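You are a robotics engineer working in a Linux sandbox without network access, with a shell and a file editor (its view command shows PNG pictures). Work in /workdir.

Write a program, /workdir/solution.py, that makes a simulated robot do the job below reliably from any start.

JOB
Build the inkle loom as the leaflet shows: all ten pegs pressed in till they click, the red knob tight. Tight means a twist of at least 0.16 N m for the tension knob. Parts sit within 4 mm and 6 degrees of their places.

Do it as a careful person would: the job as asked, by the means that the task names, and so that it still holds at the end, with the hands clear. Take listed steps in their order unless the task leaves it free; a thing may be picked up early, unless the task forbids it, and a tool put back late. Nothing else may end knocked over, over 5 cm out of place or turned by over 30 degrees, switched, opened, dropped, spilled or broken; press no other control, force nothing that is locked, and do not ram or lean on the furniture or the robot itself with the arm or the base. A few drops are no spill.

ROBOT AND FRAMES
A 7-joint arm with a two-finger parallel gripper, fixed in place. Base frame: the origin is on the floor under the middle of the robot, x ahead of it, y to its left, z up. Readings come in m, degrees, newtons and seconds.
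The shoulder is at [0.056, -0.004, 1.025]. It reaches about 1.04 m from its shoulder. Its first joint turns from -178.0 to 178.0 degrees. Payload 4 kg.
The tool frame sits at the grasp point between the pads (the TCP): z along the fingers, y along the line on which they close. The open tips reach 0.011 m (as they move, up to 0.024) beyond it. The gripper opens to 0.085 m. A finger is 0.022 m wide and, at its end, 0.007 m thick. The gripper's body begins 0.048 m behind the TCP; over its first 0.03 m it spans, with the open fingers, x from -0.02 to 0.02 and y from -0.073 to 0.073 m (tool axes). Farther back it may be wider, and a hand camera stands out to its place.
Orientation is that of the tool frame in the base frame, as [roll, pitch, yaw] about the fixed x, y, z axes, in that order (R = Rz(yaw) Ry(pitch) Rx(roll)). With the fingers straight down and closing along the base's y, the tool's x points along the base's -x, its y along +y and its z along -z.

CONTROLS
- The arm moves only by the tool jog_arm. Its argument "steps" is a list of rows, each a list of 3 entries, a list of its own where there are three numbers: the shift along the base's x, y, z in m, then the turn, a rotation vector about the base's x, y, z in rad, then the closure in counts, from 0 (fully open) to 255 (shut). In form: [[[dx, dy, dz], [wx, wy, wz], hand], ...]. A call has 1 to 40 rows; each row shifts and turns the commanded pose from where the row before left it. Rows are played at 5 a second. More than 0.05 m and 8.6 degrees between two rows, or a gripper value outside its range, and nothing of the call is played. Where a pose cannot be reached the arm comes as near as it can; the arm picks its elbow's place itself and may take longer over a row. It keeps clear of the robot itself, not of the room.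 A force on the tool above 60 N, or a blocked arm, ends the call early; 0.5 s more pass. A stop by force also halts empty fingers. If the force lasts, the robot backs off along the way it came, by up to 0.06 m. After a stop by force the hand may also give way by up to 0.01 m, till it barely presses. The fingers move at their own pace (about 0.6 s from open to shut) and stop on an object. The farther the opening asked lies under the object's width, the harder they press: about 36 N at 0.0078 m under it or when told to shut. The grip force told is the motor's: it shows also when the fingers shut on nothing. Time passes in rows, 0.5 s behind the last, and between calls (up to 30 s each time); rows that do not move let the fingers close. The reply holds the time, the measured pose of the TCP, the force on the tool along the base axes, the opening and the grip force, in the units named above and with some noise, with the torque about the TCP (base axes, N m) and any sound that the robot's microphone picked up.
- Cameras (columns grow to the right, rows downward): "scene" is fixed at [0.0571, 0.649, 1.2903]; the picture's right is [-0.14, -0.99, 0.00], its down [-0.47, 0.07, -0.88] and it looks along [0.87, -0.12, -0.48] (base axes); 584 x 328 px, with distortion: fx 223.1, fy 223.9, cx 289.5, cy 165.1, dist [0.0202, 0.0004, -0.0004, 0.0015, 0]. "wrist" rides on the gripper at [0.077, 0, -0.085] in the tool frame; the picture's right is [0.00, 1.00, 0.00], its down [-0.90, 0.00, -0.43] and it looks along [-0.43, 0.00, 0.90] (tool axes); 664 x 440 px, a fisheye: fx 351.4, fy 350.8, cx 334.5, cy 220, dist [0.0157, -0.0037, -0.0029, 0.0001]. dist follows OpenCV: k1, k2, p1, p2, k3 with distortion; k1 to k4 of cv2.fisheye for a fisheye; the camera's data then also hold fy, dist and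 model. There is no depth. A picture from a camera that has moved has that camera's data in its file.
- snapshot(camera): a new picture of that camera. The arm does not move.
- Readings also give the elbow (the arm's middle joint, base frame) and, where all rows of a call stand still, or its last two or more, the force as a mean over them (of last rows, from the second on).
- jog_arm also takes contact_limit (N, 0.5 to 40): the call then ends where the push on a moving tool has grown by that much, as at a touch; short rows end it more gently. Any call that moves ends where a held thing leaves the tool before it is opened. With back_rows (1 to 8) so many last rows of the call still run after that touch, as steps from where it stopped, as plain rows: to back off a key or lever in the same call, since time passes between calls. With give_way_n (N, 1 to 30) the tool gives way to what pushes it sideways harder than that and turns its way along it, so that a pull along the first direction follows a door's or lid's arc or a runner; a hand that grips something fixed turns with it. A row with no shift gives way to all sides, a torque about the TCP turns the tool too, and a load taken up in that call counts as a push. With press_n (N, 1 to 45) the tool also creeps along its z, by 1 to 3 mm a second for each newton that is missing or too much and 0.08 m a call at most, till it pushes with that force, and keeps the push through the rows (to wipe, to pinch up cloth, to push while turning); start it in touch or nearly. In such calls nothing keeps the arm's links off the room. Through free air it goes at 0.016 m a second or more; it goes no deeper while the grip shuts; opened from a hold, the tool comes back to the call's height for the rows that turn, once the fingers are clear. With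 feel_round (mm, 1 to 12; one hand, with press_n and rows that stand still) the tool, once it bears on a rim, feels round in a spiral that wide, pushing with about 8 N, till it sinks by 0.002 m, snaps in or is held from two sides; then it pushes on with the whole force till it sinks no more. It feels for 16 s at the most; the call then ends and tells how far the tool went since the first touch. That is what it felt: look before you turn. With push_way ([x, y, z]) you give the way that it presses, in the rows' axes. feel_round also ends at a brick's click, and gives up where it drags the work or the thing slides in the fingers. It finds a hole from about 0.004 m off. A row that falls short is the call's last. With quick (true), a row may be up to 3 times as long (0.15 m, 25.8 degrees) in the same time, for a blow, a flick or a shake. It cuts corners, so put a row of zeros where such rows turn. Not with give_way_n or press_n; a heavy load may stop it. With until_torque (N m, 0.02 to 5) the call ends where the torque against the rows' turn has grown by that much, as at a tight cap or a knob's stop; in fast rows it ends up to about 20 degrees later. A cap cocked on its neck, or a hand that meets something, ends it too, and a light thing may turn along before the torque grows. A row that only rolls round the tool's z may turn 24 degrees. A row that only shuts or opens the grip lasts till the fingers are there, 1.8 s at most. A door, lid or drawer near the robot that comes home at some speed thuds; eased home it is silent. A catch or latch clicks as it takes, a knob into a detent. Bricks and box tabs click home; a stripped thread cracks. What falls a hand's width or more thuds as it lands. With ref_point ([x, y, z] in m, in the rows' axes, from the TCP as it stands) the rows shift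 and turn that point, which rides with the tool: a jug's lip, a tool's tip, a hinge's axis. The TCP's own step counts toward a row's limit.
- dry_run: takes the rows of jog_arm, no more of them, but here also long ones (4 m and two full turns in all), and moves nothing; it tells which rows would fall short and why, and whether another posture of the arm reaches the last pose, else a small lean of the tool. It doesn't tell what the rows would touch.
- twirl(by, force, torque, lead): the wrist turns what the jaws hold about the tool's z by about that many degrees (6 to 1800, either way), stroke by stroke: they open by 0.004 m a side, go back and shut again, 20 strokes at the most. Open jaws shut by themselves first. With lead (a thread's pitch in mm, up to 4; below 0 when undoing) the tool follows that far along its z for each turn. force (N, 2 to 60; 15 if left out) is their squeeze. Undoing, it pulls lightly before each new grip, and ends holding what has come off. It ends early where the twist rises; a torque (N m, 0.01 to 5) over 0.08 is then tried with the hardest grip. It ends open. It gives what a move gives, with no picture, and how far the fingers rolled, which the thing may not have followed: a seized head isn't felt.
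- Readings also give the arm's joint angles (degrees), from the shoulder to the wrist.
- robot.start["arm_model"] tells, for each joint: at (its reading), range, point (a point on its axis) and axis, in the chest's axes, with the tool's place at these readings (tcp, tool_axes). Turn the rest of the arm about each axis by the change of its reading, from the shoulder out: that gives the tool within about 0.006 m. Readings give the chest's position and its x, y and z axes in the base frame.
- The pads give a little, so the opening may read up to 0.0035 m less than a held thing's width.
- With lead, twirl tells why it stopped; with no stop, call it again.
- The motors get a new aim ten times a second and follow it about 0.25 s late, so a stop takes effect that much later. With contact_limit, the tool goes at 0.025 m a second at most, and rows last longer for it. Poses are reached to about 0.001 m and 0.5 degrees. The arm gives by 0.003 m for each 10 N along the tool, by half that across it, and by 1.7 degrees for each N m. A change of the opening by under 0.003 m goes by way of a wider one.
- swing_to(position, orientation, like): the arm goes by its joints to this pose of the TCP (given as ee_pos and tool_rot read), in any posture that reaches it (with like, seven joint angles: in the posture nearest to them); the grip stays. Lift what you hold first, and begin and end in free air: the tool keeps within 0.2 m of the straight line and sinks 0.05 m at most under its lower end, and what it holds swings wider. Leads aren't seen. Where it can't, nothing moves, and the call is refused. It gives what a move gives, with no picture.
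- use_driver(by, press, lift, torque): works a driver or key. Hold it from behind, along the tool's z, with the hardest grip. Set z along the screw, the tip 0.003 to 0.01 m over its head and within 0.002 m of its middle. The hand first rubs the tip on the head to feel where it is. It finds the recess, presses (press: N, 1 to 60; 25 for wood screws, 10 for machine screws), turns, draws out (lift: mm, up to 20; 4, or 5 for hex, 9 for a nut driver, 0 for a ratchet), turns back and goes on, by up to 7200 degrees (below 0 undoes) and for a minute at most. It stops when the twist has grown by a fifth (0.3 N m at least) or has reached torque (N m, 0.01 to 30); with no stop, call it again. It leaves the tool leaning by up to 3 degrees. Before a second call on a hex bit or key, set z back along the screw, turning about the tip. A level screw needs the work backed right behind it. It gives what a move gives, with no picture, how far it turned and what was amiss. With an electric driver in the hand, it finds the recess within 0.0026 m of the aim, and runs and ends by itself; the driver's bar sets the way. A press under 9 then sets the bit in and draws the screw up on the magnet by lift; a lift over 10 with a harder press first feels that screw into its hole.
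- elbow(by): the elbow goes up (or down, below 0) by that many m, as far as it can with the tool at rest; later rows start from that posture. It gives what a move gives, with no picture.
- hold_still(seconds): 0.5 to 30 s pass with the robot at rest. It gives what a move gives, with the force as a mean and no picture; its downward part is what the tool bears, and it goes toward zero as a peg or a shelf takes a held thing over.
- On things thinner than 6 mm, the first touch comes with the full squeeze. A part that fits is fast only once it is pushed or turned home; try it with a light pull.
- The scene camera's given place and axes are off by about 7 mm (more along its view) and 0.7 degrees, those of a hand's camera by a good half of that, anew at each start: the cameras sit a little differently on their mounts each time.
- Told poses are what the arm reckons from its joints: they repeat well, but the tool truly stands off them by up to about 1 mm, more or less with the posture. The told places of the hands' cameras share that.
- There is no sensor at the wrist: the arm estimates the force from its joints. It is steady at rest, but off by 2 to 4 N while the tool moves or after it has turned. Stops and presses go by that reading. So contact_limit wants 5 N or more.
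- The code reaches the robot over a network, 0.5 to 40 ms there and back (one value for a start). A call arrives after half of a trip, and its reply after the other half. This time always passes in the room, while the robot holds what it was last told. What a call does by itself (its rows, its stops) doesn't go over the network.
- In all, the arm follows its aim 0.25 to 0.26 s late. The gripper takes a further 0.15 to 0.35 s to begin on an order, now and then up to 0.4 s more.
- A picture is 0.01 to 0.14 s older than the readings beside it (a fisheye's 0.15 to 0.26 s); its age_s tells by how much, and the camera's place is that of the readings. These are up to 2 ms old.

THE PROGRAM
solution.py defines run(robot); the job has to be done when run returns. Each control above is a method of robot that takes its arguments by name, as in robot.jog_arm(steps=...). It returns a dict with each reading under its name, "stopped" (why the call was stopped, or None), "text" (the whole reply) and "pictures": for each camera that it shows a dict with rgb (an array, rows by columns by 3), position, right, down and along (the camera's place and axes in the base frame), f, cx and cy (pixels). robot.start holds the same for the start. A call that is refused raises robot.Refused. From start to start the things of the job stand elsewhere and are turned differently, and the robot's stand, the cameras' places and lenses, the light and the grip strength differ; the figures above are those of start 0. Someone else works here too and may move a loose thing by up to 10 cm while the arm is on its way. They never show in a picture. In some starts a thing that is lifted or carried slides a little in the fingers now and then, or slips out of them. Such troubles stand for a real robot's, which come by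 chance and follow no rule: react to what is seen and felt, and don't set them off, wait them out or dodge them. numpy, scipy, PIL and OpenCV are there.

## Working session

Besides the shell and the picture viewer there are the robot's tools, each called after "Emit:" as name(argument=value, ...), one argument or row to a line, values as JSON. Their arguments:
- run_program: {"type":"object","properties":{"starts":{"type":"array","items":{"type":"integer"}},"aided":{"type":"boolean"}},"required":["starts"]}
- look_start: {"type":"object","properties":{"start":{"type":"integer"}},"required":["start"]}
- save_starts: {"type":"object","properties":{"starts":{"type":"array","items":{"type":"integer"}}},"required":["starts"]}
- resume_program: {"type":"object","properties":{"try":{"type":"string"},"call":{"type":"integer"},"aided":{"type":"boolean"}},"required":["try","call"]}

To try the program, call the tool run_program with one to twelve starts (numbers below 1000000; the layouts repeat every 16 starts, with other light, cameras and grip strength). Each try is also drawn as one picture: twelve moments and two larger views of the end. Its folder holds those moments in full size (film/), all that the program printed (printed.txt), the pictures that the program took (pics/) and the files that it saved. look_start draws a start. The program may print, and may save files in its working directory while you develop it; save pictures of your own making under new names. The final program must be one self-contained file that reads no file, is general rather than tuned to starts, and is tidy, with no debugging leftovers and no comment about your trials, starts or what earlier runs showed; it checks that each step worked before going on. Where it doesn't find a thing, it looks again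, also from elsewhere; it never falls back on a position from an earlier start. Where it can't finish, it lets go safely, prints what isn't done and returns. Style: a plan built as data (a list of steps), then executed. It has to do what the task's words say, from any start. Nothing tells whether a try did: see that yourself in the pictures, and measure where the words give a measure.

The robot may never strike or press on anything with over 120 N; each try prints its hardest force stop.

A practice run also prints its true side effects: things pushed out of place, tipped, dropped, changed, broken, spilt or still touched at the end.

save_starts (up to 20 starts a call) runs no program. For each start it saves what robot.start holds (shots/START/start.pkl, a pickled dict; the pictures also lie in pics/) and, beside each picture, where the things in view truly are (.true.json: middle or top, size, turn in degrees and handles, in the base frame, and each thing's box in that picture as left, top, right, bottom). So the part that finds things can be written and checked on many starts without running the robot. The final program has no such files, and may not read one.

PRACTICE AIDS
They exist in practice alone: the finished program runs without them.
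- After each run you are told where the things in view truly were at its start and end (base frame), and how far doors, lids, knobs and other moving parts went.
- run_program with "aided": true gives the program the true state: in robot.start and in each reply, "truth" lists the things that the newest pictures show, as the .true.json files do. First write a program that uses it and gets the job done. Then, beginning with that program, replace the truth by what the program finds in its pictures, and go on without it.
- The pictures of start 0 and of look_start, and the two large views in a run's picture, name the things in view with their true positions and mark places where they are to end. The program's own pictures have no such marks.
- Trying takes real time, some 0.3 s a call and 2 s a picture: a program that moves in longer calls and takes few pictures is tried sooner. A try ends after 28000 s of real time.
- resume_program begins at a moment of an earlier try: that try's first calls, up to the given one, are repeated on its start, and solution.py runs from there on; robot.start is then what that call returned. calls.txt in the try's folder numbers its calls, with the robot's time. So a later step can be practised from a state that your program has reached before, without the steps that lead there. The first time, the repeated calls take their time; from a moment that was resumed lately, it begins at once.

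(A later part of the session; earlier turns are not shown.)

```bash
cd /workdir && cat src/p7_job.py
```

```text
# ---------------------------------------------------------------- the work

SEATS = {"block": pose((*STUD[:2], 0.011)), "washer": pose((*STUD[:2], 0.023)), "knob": pose((*STUD[:2], 0.032)),
         **{name: pose((x, MORTISE_Y, -MORTISE_DEPTH), X * 90) for name, x in MORTISE_X.items()}}
THREAD_PITCH = 0.00125
SEATING_TURN = 2270
STAND_OFF = 0.034
POST_LEAN = 2
WIGGLE = 0.0009
TWIST = 15


class Builder:
    def __init__(self, robot):
        self.arm, self.room = Arm(robot), Room()
        self.pilot = Pilot(self.arm, self.room)
        self.scout, self.planner = Scout(self.pilot), Planner(self.pilot)
        self.held = self.hold = None
        self.wound = self.setbacks = 0

    def reach(self, grasp):
        self.arm.go(backed(grasp, 0.022))
        self.arm.feel(grasp)

    def pick(self, name, hold, path):
        arm, room = self.arm, self.room
        arm.opening = hold.opening
        self.pilot.travel(backed(room.loose[name] @ hold.tool, HOVER), path)
        self.scout.confirm(name)
        grasp = room.loose[name] @ hold.tool
        self.reach(grasp)
        if norm((arm.pose - grasp)[:3, 3]) < 0.003:
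            arm.grip(0)
        if abs(arm.width - hold.width) > 0.003:
            self.release(hold)
            self.planner.missed.append(grasp)
            self.scout.views = []
            raise Trouble(f"the fingers did not get round the {kind_of(name)}")
        del room.loose[name]
        off = carry(inv(grasp), arm.pose[:3, 3]) * (1, 0, 1)
        self.held, self.hold = name, replace(hold, tool=hold.tool @ pose(off))
        self.pilot.load = self.planner.load(name, self.hold.tool)
        arm.go(shifted(grasp, Z * 0.06))

    def in_hand(self):
        return shape_of(self.held), self.arm.pose @ inv(self.hold.tool)

    def take_aim(self):
        """Sees how the held part sits in the fingers and where the base is, both in one picture."""
        picture = self.arm.picture()
        self.scout.check_hold(self.held, self.hold, picture)
        self.scout.check_base(picture, self.in_hand())

    def release(self, hold):
        """Opens the fingers and draws them away."""
        self.arm.grip(hold.opening)
        self.held, self.pilot.load = None, NO_LOAD
        self.arm.go(backed(self.arm.aim, HOVER))

    def bring(self, goal):
        """Carries the held part to where it comes to a goal from."""
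        tool = self.hold.tool
        self.pilot.travel(shifted(goal.pose, goal.lead) @ tool, self.planner.work_path(goal, tool))

    def lay_down(self, goal):
        name = self.held
        self.bring(goal)
        with suppress(Trouble):
            self.scout.check_hold(name, self.hold, self.arm.picture())
        self.arm.feel(goal.pose @ self.hold.tool)
        self.room.loose[name] = self.in_hand()[1]
        self.release(self.hold)

    def drag(self, name):
        """Sets the shut fingers down behind a part that lies too far off or hemmed in, and pushes it along."""
        arm = self.arm
        poses = next(filter(None, (self.planner.shove_path(name, *shove) for shove in self.planner.shoves(name))), None)
        if not poses:
            self.scout.survey()
            raise Trouble(f"the {kind_of(name)} lies where it cannot be taken")
        arm.opening = 0
        self.pilot.travel(poses[0], through(*poses))
        _, shift, away = np.diff(poses, axis=0)[:, :3, 3]
        arm.feel(poses[1])
        arm.feel(shifted(arm.pose, shift + Z * 0.001), 15)
        self.room.loose[name] = shifted(self.room.loose[name], 0.7 * shift)
        arm.go(shifted(arm.pose, away))

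    def sweep_washer(self):
        """A washer that lies flat gives no grip till it has been pushed off the mat's edge and leans there."""
        arm, poses = self.arm, self.planner.sweep_path()
        if not poses:
            raise Trouble("the washer lies where it cannot be taken")
        arm.opening = 0
        self.pilot.travel(poses[0], through(*poses))
        arm.feel(poses[1])
        arm.play(still=6, press_n=3)
        end = poses[2].copy()
        end[2, 3] = arm.aim[2, 3]
        arm.play(between(arm.aim, end, 0.002), still=2, press_n=3)
        self.room.loose["washer"] = shifted(self.room.loose["washer"], (poses[2] - poses[1])[:3, 3])
        arm.go(shifted(arm.pose, (poses[3] - poses[2])[:3, 3]))

    def fetch(self, name, goals):
        """Takes a part so that it suits one of the goals; lays it down afresh or pulls it nearer first if need be."""
        kind, planner = kind_of(name), self.planner
        holds, fitting = holds_of(kind), fitting_holds(kind)
        usable = functools.cache(lambda place: planner.choose(name, place.pose, fitting, goals))
        for _ in range(6):
            self.scout.locate(name)
            T = self.room.loose[name]
            fit_to_use = kind not in ("block", "knob") or tilt_of(T) < 12
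            choice = fit_to_use and planner.choose(name, T, fitting, goals)
            if choice:
                self.pick(name, choice[0], choice[2])
                return choice[1]
            if kind in POST_LENGTH and tilt_of(T) > 135:
                self.stand_backwards(name)
            elif not (self.relay(name, holds, planner.free_places(name, min(fitting, key=cost_of)), usable)
                      or self.relay(name, holds, planner.free_places(name, min(holds, key=cost_of)))):
                self.sweep_washer() if name == "washer" else self.drag(name)
        raise Trouble(f"the {kind} cannot be taken the right way round")

    def relay(self, name, holds, places, *welcome):
        """Moves a part to one of some places; tells whether there was a way."""
        choice = self.planner.choose(name, self.room.loose[name], holds, places, *welcome)
        if choice:
            self.pick(name, choice[0], choice[2])
            self.lay_down(choice[1])
        return bool(choice)

    def stand_backwards(self, name):
        """Stands a post that lies on its face in its mortise, back to front; from there it can be turned round."""
        over, fitting = pose(turn=Y * 180), fitting_holds(name)
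        goal = Goal(self.room.base @ SEATS[name] @ over, Z * 0.045)
        choice = self.planner.choose(name, self.room.loose[name], overturned(fitting), [goal])
        if choice:
            self.pick(name, choice[0], choice[2])
            self.lower(goal, MORTISE_DEPTH)
            self.room.loose[name] = self.in_hand()[1]
            self.release(self.hold)
            return
        places = self.planner.free_places(name, min(fitting, key=cost_of))
        if not self.relay(name, overturned(holds_of(name)), [replace(at, pose=at.pose @ over) for at in places]):
            self.drag(name)

    def lower(self, goal, entry):
        """Lines the held part up by sight and lowers it on to a goal; for the last entry metres it is guided."""
        arm, room = self.arm, self.room
        seat = inv(room.base) @ goal.pose
        for _ in range(3):
            self.bring(replace(goal, pose=room.base @ seat))
            self.take_aim()
            tool = room.base @ seat @ self.hold.tool
            arm.go(shifted(tool, Z * (entry + 0.006)))
            arm.feel(shifted(tool, Z * -0.002))
            if arm.pose[2, 3] > tool[2, 3] + 0.0025:
                arm.play(still=5, press_n=12, feel_round=3, push_way=[0, 0, -1])
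            if arm.pose[2, 3] < tool[2, 3] + 0.0025:
                return
            arm.go(shifted(tool, goal.lead))
        raise Trouble(f"the {self.held} will not go down into its place")

    # ---- the steps of the plan

    def find_kit(self):
        self.scout.find_base()
        self.scout.survey()

    def set_block(self):
        self.lower(self.fetch("block", [Goal(self.room.base @ SEATS["block"], Z * 0.050)]), STUD[2])
        self.release(self.hold)
        self.scout.check_seat("block", SEATS["block"])

    def set_washer(self):
        """The fingertips meet the block before the washer does; it slides the last bit down the stud by itself."""
        above = shifted(self.room.base @ SEATS["washer"], Z * 0.009)
        goal = self.fetch("washer", [Goal(above @ pose(turn=Z * spin), Z * 0.020) for spin in range(0, 360, 30)])
        tips = carry(self.hold.tool, hand_points(self.hold.width))[:, 2].min()
        drop = 0.010 + tips
        self.lower(Goal(shifted(goal.pose, Z * -drop), goal.lead), drop + 0.001)
        self.release(self.hold)
        self.scout.check_seat("washer", SEATS["washer"])

    def set_post(self, name):
        self.lower(self.fetch(name, [Goal(self.room.base @ SEATS[name], Z * 0.045)]), MORTISE_DEPTH)
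        self.release(self.hold)
        self.scout.check_seat(name, SEATS[name])

    def start_knob(self):
        """Sets the knob on the stud and gives it a quarter turn, so that the thread takes."""
        self.wound = 0
        starts = [self.room.base @ self.knob_seat() @ pose(turn=Z * spin) for spin in range(0, 360, 30)]
        self.lower(self.fetch("knob", [Goal(T, Z * 0.020, [T @ pose(turn=Z * -88)]) for T in starts]), 0)
        self.wind(88)
        self.arm.grip(self.hold.opening)
        self.wind(-44)
        self.release(self.hold)
        self.scout.check_seat("knob", self.knob_seat())

    def knob_seat(self):
        """Where the knob is on the base, to judge by how far it has been wound on."""
        return shifted(SEATS["knob"], Z * THREAD_PITCH * max(0, SEATING_TURN - self.wound) / 360)

    def wind(self, angle):
        """Turns the hand clockwise about the stud, down its thread if it grips; tells whether nothing stopped it."""
        arm, stud = self.arm, carry(self.room.base, STUD)
        gripping, quick, start = arm.opening == 0, abs(angle) > 60, arm.aim
        lead = THREAD_PITCH / 360 * (gripping and self.wound < SEATING_TURN)
        path = [shifted(turned(start, stud, Z * -a), Z * -a * lead)
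                for a in np.linspace(0, angle, int(abs(angle) / (16.1 if quick else 8.1)) + 2)[1:]]
        free = arm.play(path, quick=quick, **({"until_torque": 0.8} if gripping else {}))
        if gripping:
            self.wound += (20 - turn_between(start, arm.pose)[2]) % 360 - 20
        return free

    def reach_for_knob(self):
        """Brings the open fingers round the knob on the stud; gives the hold and how far it can turn either way."""
        T = self.room.base @ self.knob_seat()
        hold, sweep = self.planner.turning_hold(T)
        turns = [T @ pose(turn=Z * angle) @ hold.tool for angle in np.r_[0:sweep:8, sweep:-sweep - 1:-8]]
        self.arm.opening, hover = hold.opening, backed(turns[0], HOVER)
        self.pilot.travel(hover, between(hover, turns[0]) + turns)
        self.scout.check_seat("knob", self.knob_seat())
        self.reach(self.room.base @ self.knob_seat() @ hold.tool)
        return hold, sweep

    def wind_back(self, hold, angle):
        """Turns the open hand back to an angle and looks; tells how the knob stands against the turns given it."""
        room = self.room
        self.wind(turn_between(room.base @ hold.tool, self.arm.aim)[2] - angle)
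        picture = self.arm.picture()
        self.scout.check_base(picture)
        knob = fit(SHAPES["knob"], room.base @ self.knob_seat(), [picture], (0.002, 0.002, 0.0005, 0.1, 0.1, 0.1))
        self.arm.go(room.base @ self.knob_seat() @ pose(turn=Z * angle) @ hold.tool)
        return knob_spin(picture, knob.pose) + self.wound

    def stroke(self, hold, angle):
        self.arm.grip(0)
        if abs(self.arm.width - hold.width) > 0.003:
            self.release(hold)
            raise Trouble("the fingers did not get round the knob")
        self.wind(angle)
        self.arm.grip(hold.opening)

    def wind_knob_down(self):
        """Stops a turn short of the washer."""
        hold, sweep = self.reach_for_knob()
        while self.wound < SEATING_TURN - 360:
            self.wind_back(hold, sweep)
            self.stroke(hold, min(2 * sweep, SEATING_TURN - 290 - self.wound))
        self.release(hold)

    def line_block_up(self):
        """Till the knob is tight the block can slide and turn; if it has, the fingers shut on its ends to centre it."""
        with suppress(Trouble):
            return self.scout.check_seat("block", SEATS["block"], 0.002)
        T = self.room.base @ SEATS["block"]
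        holds = [hold for hold in holds_of("block") if hold.width > 0.05 and self.planner.fits_in("block", T, hold)]
        if holds:
            hold = min(holds, key=lambda hold: hold.cost + norm(turn_between(self.arm.pose, T @ hold.tool)) / 15)
            self.arm.opening, hover = hold.opening, backed(T @ hold.tool, HOVER)
            self.pilot.travel(hover, between(hover, T @ hold.tool))
            self.scout.check_base(self.arm.picture())
            self.reach(self.room.base @ SEATS["block"] @ hold.tool)
            self.arm.grip(0)
            self.release(hold)
        self.scout.check_seat("block", SEATS["block"])

    def tighten_knob(self):
        """Winds the knob home, and on in short strokes till it no longer follows the hand.

        The fully squeezed pads slip on it, or take the whole base along, only at a twist well over the one asked.
        """
        hold, sweep = self.reach_for_knob()
        stalls, spin, lobe, most = 0, None, 360 / KNOB_LOBES, max(self.wound, SEATING_TURN) + 540
        while self.wound < most:
            half = lobe / 4 if stalls else np.clip((SEATING_TURN - 30 - self.wound) / 2, lobe / 4, sweep)
            base_before, spin_before, spin = self.room.base, spin, self.wind_back(hold, half)
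            if spin_before is not None:
                slip = abs((spin - spin_before + lobe / 2) % lobe - lobe / 2)
                dragged = turn_between(base_before, self.room.base)[2] < -4
                stalls = stalls + 2 if dragged else (stalls + 1) * (slip > lobe / 4)
            if stalls >= 2:
                self.release(hold)
                return self.scout.check_seat("knob", SEATS["knob"])
            self.stroke(hold, lobe / 2 if stalls else 2 * half)
        self.release(hold)
        raise Trouble("the knob does not come tight")

    def press_peg(self, post, number):
        """The post is loose in its mortise and leans back as it is pushed, so the peg is pointed down to match."""
        arm, room, height = self.arm, self.room, peg_holes(post)[number - 1]
        hole = SEATS[post] @ pose((0, height, POST_FACE), X * -90)
        place = room.base @ hole @ pose(turn=X * -POST_LEAN)
        goals = [Goal(T, room.base[:3, 1] * -0.045 + Z * 0.07, [T @ pose(turn=Y * way) for way in (15, -15)], abs(roll))
                 for roll in (0, 10, -10, 20, -20) for T in [place @ pose(turn=Y * roll)]]
        pegs = sorted((name for name in room.loose if kind_of(name) == "peg"),
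                      key=lambda name: norm(room.loose[name][:3, 3] - place[:3, 3])) or ["peg 0"]
        goal = self.fetch(pegs[self.setbacks // 2 % len(pegs)], goals)
        seat = inv(room.base) @ goal.pose
        for rise in (0.0005, 0.0018, -0.0008):
            self.bring(replace(goal, pose=room.base @ seat))
            self.take_aim()
            arm.go(room.base @ shifted(seat, Y * -STAND_OFF) @ self.hold.tool)
            aside = self.scout.find_hole(hole, self.in_hand())
            if self.twist_in(shifted(seat, (aside, 0, rise)), height * sin(POST_LEAN)):
                self.release(self.hold)
                room.fitted[f"peg {number} of the {post}"] = hole
                return
        raise Trouble("the peg will not click in")

    def twist_in(self, seat, give):
        """Works the peg in till it clicks; the post may give way by so much before that.

        A straight push would tip the base over. So the peg is twisted and wiggled while it creeps in, and towards
        the end the hand also bears down on it, which holds the base on the mat.
        """
        arm, base = self.arm, self.room.base

        def tool_at(depth, phase):
            wiggle = np.interp(depth, (-0.009, -0.006), (2 * WIGGLE, WIGGLE))
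            peg = shifted(seat, (wiggle * cos(phase), give + depth, wiggle * sin(phase) - 0.6 * max(0, depth + 0.002)))
            return base @ peg @ pose(turn=Y * TWIST * (abs((phase + 270) % 360 - 180) / 90 - 1)) @ self.hold.tool

        outside = -1.5 * give - TENON - 0.002
        depths = np.r_[np.arange(outside, -0.0135, 0.002), -0.012, -0.0107, -0.0093, -0.0075, -0.005,
                       np.linspace(-0.003, 0.0055, 22), np.linspace(0.003, outside, 10)]
        arm.go(tool_at(outside, 0))
        arm.heard = ""
        for start, end in zip(depths, depths[1:]):
            arm.run(list(map(tool_at, np.linspace(start, end, 9)[1:], range(45, 361, 45))))
            arm.trim()
            if "snap" in arm.heard:
                return True
        arm.go(tool_at(-STAND_OFF - give, 0))
        return False

    def stand_clear(self):
        self.pilot.look(self.room.base[:3, 3], 0.42)

    def recover(self):
        """After trouble: sees where the base is now, and lays down what the hand holds or looks for what it lost."""
        arm, room, name = self.arm, self.room, self.held
        self.setbacks += 1
        lost = name and abs(arm.width - self.hold.width) > 0.006
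        if lost:
            self.release(self.hold)
        if self.scout.surveys:
            picture = self.pilot.look(room.base[:3, 3], 0.38)
            self.scout.check_base(picture, *[self.in_hand()] if self.held else [])
        if lost and name in SEATS:
            with suppress(Trouble):
                self.scout.check_seat(name, SEATS[name])
        if lost:
            self.scout.survey()
        if self.held:
            here, goals = self.in_hand()[1], self.planner.free_places(name, self.hold)
            if not goals:
                raise Trouble(f"there is no room to lay the {kind_of(name)} down")
            self.lay_down(min(goals, key=lambda goal: goal.cost + norm(turn_between(here, goal.pose)) / 5))


@dataclass
class Step:
    """One step of the plan; if it fits a part, it is done once that part sits in its place."""
    words: str
    action: object
    arguments: tuple = ()
    part: str = None


PLAN = [
    Step("find the base and the parts", Builder.find_kit),
    Step("set the tension block over the stud", Builder.set_block, part="block"),
    Step("put the washer on the stud", Builder.set_washer, part="washer"),
    Step("start the knob on the stud", Builder.start_knob, part="knob"),
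    Step("wind the knob down", Builder.wind_knob_down),
    Step("line the block up", Builder.line_block_up),
    Step("turn the knob tight", Builder.tighten_knob),
    *(Step(f"stand the {post} in its mortise", Builder.set_post, (post,), post)
      for post in ("short post", "medium post", "tall post")),
    *(Step(f"press peg {number} into the {post}", Builder.press_peg, (post, number))
      for post in ("short post", "tall post", "medium post") for number in range(1, len(peg_holes(post)) + 1)),
    Step("take the hand clear", Builder.stand_clear),
]
TRIES = 5


def attempt(builder, step, refusal):
    """Does a step, trying again after trouble; tells whether it is done."""
    builder.setbacks = 0
    for again in range(TRIES):
        try:
            if again:
                builder.recover()
            if step.part not in builder.room.fitted:
                step.action(builder, *step.arguments)
            return True
        except (Trouble, refusal) as trouble:
            print(f"{step.words}: {trouble}")
    with suppress(Trouble, refusal):
        builder.recover()
    return False


def run(robot):
    builder = Builder(robot)
    left = list(itertools.dropwhile(lambda step: attempt(builder, step, robot.Refused), PLAN))
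    print("Not done: " + "; ".join(step.words for step in left) if left else "The loom is built.")
```

```bash
cd /workdir && cat src/p6_plan.py
```

```text
# ---------------------------------------------------------------- choosing how to carry a part

HOVER = 0.07


@dataclass(eq=False)
class Hold:
    """A way to grip a part: the tool's pose in the part's frame, the width gripped and the opening to come with."""
    tool: np.ndarray
    width: float
    opening: float
    cost: float


@dataclass(eq=False)
class Goal:
    """Where a part is to go, the shift from there to where it comes from, and poses it passes while being worked."""
    pose: np.ndarray
    lead: np.ndarray
    work: list = field(default_factory=list)
    cost: float = 0


def cost_of(choice):
    return choice.cost


def make_hold(point, heading, tilt, floor, width, play, cost):
    """A hold about a point of a level part; the fingers lean by tilt towards the heading and reach down to floor."""
    ahead = np.array([cos(heading), sin(heading), 0])
    z = ahead * sin(tilt) - Z * cos(tilt)
    depth = (-floor - 0.011 * abs(sin(tilt))) / cos(tilt) - fingertip(width)
    return Hold(frame(np.r_[point, 0] + z * depth, z, ahead), width, min(FULLY_OPEN, width + play), cost)


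def holds_of(kind):
    """The holds with which a part can be moved; the cheaper, the surer."""
    if kind == "block":
        return [make_hold((0 if lengthwise else -0.004, 0), 90 * lengthwise + way, tilt, -0.0065,
                          0.066 if lengthwise else 0.034, 0.022, abs(tilt) + 10 * lengthwise + 5 * (tilt < 0))
                for lengthwise in (0, 1) for way in (0, 180) for tilt in (0, 12, -12, 24, -24)]
    if kind == "washer":
        level = [make_hold((0, 0), heading, tilt, -0.003 - 0.011 * sin(tilt), 0.027, 0.019, 2 * tilt)
                 for heading in range(0, 360, 10) for tilt in (0, 8, 16)]
        return level + [make_hold(arc(0, 0, out, heading)[0], heading + 90 - 90 * way, tilt * way, -0.0055, 0.027,
                                  0.012, 40 + tilt + 5000 * out) for heading in range(0, 360, 15)
                        for tilt in (20, 32, 44) for way in (1, -1) for out in (0.007, 0.011)]
    if kind == "knob":
        return [make_hold((0, 0), heading, tilt, floor, 0.031, 0.020, 2 * abs(tilt) + cost + 50 * (tilt < 0))
                for heading in range(0, 360, 15) for tilt in (0, 10, 20, 35, -35)
                for floor, cost in ((-0.0065, 0), (-0.003, 60))]
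    if kind == "peg":
        ways = [(-0.039, 270, tilt, cost) for tilt, cost in ((-15, 0), (-7, 20), (-25, 30))]
        ways += [(y, heading, tilt, 200 + abs(tilt) + 1000 * abs(y + 0.039))
                 for y in (-0.039, -0.062, -0.010) for heading in (90, 270) for tilt in (0, 15, -15, 30, -30, 45)]
        return [make_hold((0, y), heading, tilt, floor, 0.014, 0.012, extra + cost)
                for y, heading, tilt, extra in ways for floor, cost in ((-0.0095, 0), (-0.0055, 60))]
    length = POST_LENGTH[kind]
    return [make_hold((0, y), heading, tilt, floor, 0.040, 0.020, abs(tilt) / 2 + 300 * abs(y - length / 2) + cost)
            for y in np.linspace(0.025, length - 0.025, 5) for heading in (90, 270)
            for tilt in (0, 15, -15, 30, 45) for floor, cost in ((-0.006, 0), (-0.0025, 20))]


def fitting_holds(kind):
    """The holds with which a part can be put in its place."""
    if kind in POST_LENGTH:
        y = min(POST_LENGTH[kind] - 0.022, 0.11)
        from_above = [Hold(frame(Y * (POST_LENGTH[kind] - 0.033 + fingertip(0.040)), -Y, Z * way), 0.040, 0.060, 100)
                      for way in (1, -1)]
        return from_above + [make_hold((0, y), 270, tilt, floor, 0.040, 0.020, abs(tilt - 45) + cost)
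                             for tilt in (45, 37, 52) for floor, cost in ((-0.006, 0), (-0.0025, 20))]
    return [hold for hold in holds_of(kind) if hold.cost < 200 and (kind != "knob" or tilt_of(hold.tool) > 155)]


def overturned(holds):
    """The same holds on a post that lies on its face."""
    return [replace(hold, tool=pose(turn=Y * 180) @ hold.tool) for hold in holds]


class Planner:
    def __init__(self, pilot):
        self.pilot, self.arm, self.room, self.kinematics = pilot, pilot.arm, pilot.room, pilot.kinematics
        self.missed = []

    def untried(self, grasp):
        """Whether a grasp differs from all with which the fingers have missed a part."""
        return all(norm((grasp - T)[:3, 3]) > 0.006 or norm(turn_between(grasp, T)) > 12 for T in self.missed)

    def fits_in(self, name, T, hold):
        """Whether the hand can come to a hold on a part at T, and leave it."""
        tool = T @ hold.tool
        way = [backed(tool, distance) for distance in (0, 0.015, 0.035, HOVER)]
        return (min(map(self.kinematics.ease, (tool, way[-1], shifted(tool, Z * 0.06)))) > 7
                and self.room.gap(way, hand_points(hold.opening), name) > 0.0005
                and self.room.gap(way[:1], hand_points(hold.width), name) > 0.0005)

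    def load(self, name, tool):
        return carry(inv(tool), shape_of(name).points())

    def work_path(self, goal, tool):
        return through(*(T @ tool for T in [shifted(goal.pose, goal.lead), goal.pose] + goal.work))

    def choose(self, name, T, holds, goals, welcome=lambda goal: True):
        """The best hold and goal for a part at T, with the tool's path from above the part on; or None.

        The wrist goes the long way round only if it must.
        """
        holds = [hold for hold in holds if self.untried(T @ hold.tool) and self.fits_in(name, T, hold)]

        def cost(pair):
            hold, goal = pair
            turns = norm(turn_between(self.arm.pose, T @ hold.tool)) + norm(turn_between(T, goal.pose))
            return hold.cost + goal.cost + turns / 15

        def within_reach(hold, goal):
            tools = [place @ hold.tool for place in [shifted(goal.pose, goal.lead)] + goal.work]
            return min(map(self.kinematics.ease, tools)) > 7 and self.fits_in(name, goal.pose, hold) and welcome(goal)

        tried = []
        for hold, goal in sorted(itertools.product(holds, goals), key=cost):
            if len(tried) < 30 and sum(hold is other for other, _ in tried) < 3 and within_reach(hold, goal):
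                tried.append((hold, goal))
                if path := self.carry_path(name, T, hold, goal, 0):
                    return hold, goal, path
        for (hold, goal), laps in itertools.product(tried[:10], (1, -1)):
            if path := self.carry_path(name, T, hold, goal, laps):
                return hold, goal, path
        return None

    def carry_path(self, name, T, hold, goal, laps):
        """A path from above a part at T to its goal that some posture of the arm can follow; or None."""
        grasp, work = T @ hold.tool, self.work_path(goal, hold.tool)
        hover, lifted = backed(grasp, HOVER), shifted(grasp, Z * 0.06)
        points = np.vstack([hand_points(hold.width), self.load(name, hold.tool)])
        for route in self.pilot.routes(lifted, shifted(goal.pose, goal.lead) @ hold.tool, points, laps, name):
            path = through(hover, grasp, lifted) + route + work
            if self.kinematics.follow(self.kinematics.postures(hover), path).min(0).max() > 6:
                return path
        return None

    def free_places(self, name, hold):
        """Goals where a part can be laid down and then be taken with a hold: on the mat, the washer on its plinth."""
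        room, tool, middle = self.room, hold.tool, middle_of(name)
        if name == "washer" and "plinth" in room.fixtures:
            places = [room.fixtures["plinth"][1] @ pose(turn=Z * spin) for spin in range(0, 360, 10)]
            return [Goal(T, Z * 0.05) for T in places if self.fits_in(name, T, hold)]
        points = shape_of(name).points() * (1, 1, 0)
        borne = middle + (points - middle) * (0.6 if name in POST_LENGTH else 1.5)

        def cost(T):
            facing = angle_between(T[:3, :3] @ tool[:3, 2], self.arm.outward(T[:3, 3]))
            distance = norm(carry(T, middle) - room.base[:3, 3])
            return max(0, 30 - self.kinematics.ease(T @ tool)) + facing / 3 + 30 * distance

        def free(goal):
            return room.gap([goal.pose], points, name, "mat", "table") > 0.012 and self.fits_in(name, goal.pose, hold)

        goals, level = [], max(REST_HEIGHT[kind_of(name)], 0.0008 - carry(tool, hand_points(hold.width))[:, 2].min())
        for yaw in range(0, 360, 30):
            places = [room.mat @ pose((x, y, level), Z * yaw) @ pose(-middle)
                      for x in np.arange(-0.16, 0.4, 0.04) for y in np.arange(-0.13, 0.1, 0.04)]
            on_mat = [Goal(T, Z * 0.05, cost=cost(T)) for T in places if room.on_mat(carry(T, borne))]
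            goals += itertools.islice(filter(free, sorted(on_mat, key=cost_of)), 4)
        return goals

    def slides(self, name, shift):
        """Whether a loose part can be pushed along by a shift without running into anything."""
        T, points, but = self.room.loose[name], shape_of(name).points(), (name, "mat", "table")
        needed = np.minimum(0.002, self.room.gaps([T], points, *but) - 0.002)
        return all(self.room.gaps(between(T, shifted(T, shift), 0.01), points, *but) > needed)

    def shoves(self, name):
        """Where a part might be pushed, and by what shift; the shifts after which it can be gripped come first."""
        room, T, points = self.room, self.room.loose[name], shape_of(name).points()
        middle, holds = carry(T, middle_of(name)), holds_of(kind_of(name))
        if name in POST_LENGTH and norm(middle - self.kinematics.shoulder) > 0.75:
            nearest = min(carry(T, points), key=lambda point: norm(point - self.kinematics.shoulder))
            yield nearest + (middle - nearest) / 5, -0.12 * self.arm.outward(nearest)
        level = room.mat[2, 3] + REST_HEIGHT[kind_of(name)]
        flat = frame(np.r_[middle[:2], level], Z, T[:3, 0]) @ pose(-middle_of(name))
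        shifts = [length * room.mat[:3, :3] @ (cos(heading), sin(heading), 0)
                  for length in (0.06, 0.10, 0.15, 0.22) for heading in range(0, 360, 30)]
        shifts = [shift for shift in shifts if room.on_mat([middle + shift, middle + shift + 0.04 * unit(shift)])
                  and self.slides(name, shift)]
        yield from ((middle, shift) for shift in shifts
                    if any(self.fits_in(name, shifted(flat, shift), hold) for hold in holds))
        yield from ((middle, shift) for shift in shifts)

    def shove_path(self, name, at, shift):
        """Poses for the shut fingers: clear of a part, behind a point of it, shifted, and clear again; or None."""
        points, way, hand = carry(self.room.loose[name], shape_of(name).points()), unit(shift), hand_points(0)
        points = points[np.abs((points - at) @ np.cross(Z, way)) < 0.02]
        behind = points[(points @ way).argmin()]
        tip = at + way * ((behind - at) @ way - 0.015)
        tip[2] = points[norm((points - behind)[:, :2], axis=-1) < 0.01, 2].min() + 0.003
        out = self.arm.outward(tip)
        leans = sorted((self.room.mat[:3, :3] @ (cos(a), sin(a), 0) for a in range(0, 360, 30)), key=lambda a: -a @ out)
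        for aside, tilt, lean in itertools.product((0, 0.005, -0.005), (10, 20, 30, 45, 58), leans[:7]):
            place = tip + np.cross(Z, way) * aside + Z * 0.011 * sin(tilt)
            hook = backed(frame(place, lean * sin(tilt) - Z * cos(tilt), lean), fingertip(0))
            if self.kinematics.ease(hook) < 8 or self.room.gap([hook, shifted(hook, shift)], hand, name) < 0.001:
                continue
            for lead in (Z * 0.06, hook[:3, 2] * -HOVER):
                poses = [shifted(hook, by) for by in (lead, 0 * Z, shift, shift + lead - way * 0.005)]
                if (min(map(self.kinematics.ease, poses)) > 8
                        and self.room.gap(through(*poses, step=0.015), hand, name) > 0.001):
                    return poses
        return None

    def sweep_path(self):
        """Poses for the shut fingers that push the washer towards a free edge of the mat, till it tips; or None.

        Only their narrow side is square enough at the tip not to ride up on it.
        """
        room, T, hand = self.room, self.room.loose["washer"], hand_points(0)
        here, sweeps = carry(inv(room.mat), T[:3, 3]), []
        for edge, slant in itertools.product((-Y, X, -X), (0, 20, -20, 40, -40)):
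            way = room.mat[:3, :3] @ carry(pose(turn=Z * slant), edge)
            length = (np.abs(edge) @ MAT_SIZE / 2 - edge @ here + 0.009) / cos(slant)
            if length > 0 and self.slides("washer", way * (length + 0.015)):
                sweeps.append((length + abs(slant) / 1000, way, length if length < 0.06 else min(length - 0.03, 0.06)))
        floor = max(room.mat[2, 3], carry(T, SHAPES["washer"].edges[:, :3])[:, 2].min())
        for (_, way, length), hand_way in itertools.product(sorted(sweeps, key=lambda sweep: sweep[0]), (1, -1)):
            x = way * hand_way * np.sign(way @ self.arm.outward(T[:3, 3]) + 1e-9)
            hook = backed(frame(np.r_[T[:2, 3], floor + 0.003] - way * 0.029, -Z, x), fingertip(0))
            poses = [shifted(hook, by) for by in (Z * 0.06, 0 * Z, way * (length + 0.004), way * length + Z * 0.06)]
            if min(map(self.kinematics.ease, poses)) > 8 and room.gap(through(*poses, step=0.015), hand, "washer") > 0:
                return poses
        return None

    def turning_hold(self, T):
        """The hold on the knob at T that lets the hand turn farthest about the stud, and how far either way."""
        out = T[:3, :3].T @ self.arm.outward(T[:3, 3])
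        best = None, 0
        for tilt in (0, 10, 20, 30):
            hold = make_hold((0, 0), np.degrees(np.arctan2(out[1], out[0])), tilt, -0.0065, 0.031, 0.020, 0)
            angles, joints = np.arange(0, 161, 8), self.kinematics.postures(T @ hold.tool)[0]
            good = np.full(len(angles), self.fits_in("knob", T, hold))
            for way in (1, -1):
                path = [T @ pose(turn=Z * way * angle) @ hold.tool for angle in angles]
                good &= self.kinematics.follow(joints, path)[:, 0] > 10
                good &= [self.kinematics.ease(P) > 10 and self.room.gap([P], WRIST_POINTS) > 0.01 for P in path]
            sweep = angles[np.logical_and.accumulate(good)].max(initial=0)
            best = max(best, (hold, sweep), key=lambda pair: pair[1])
        if best[1] < 16:
            raise Trouble("the hand has no room to turn the knob")
        return best
```

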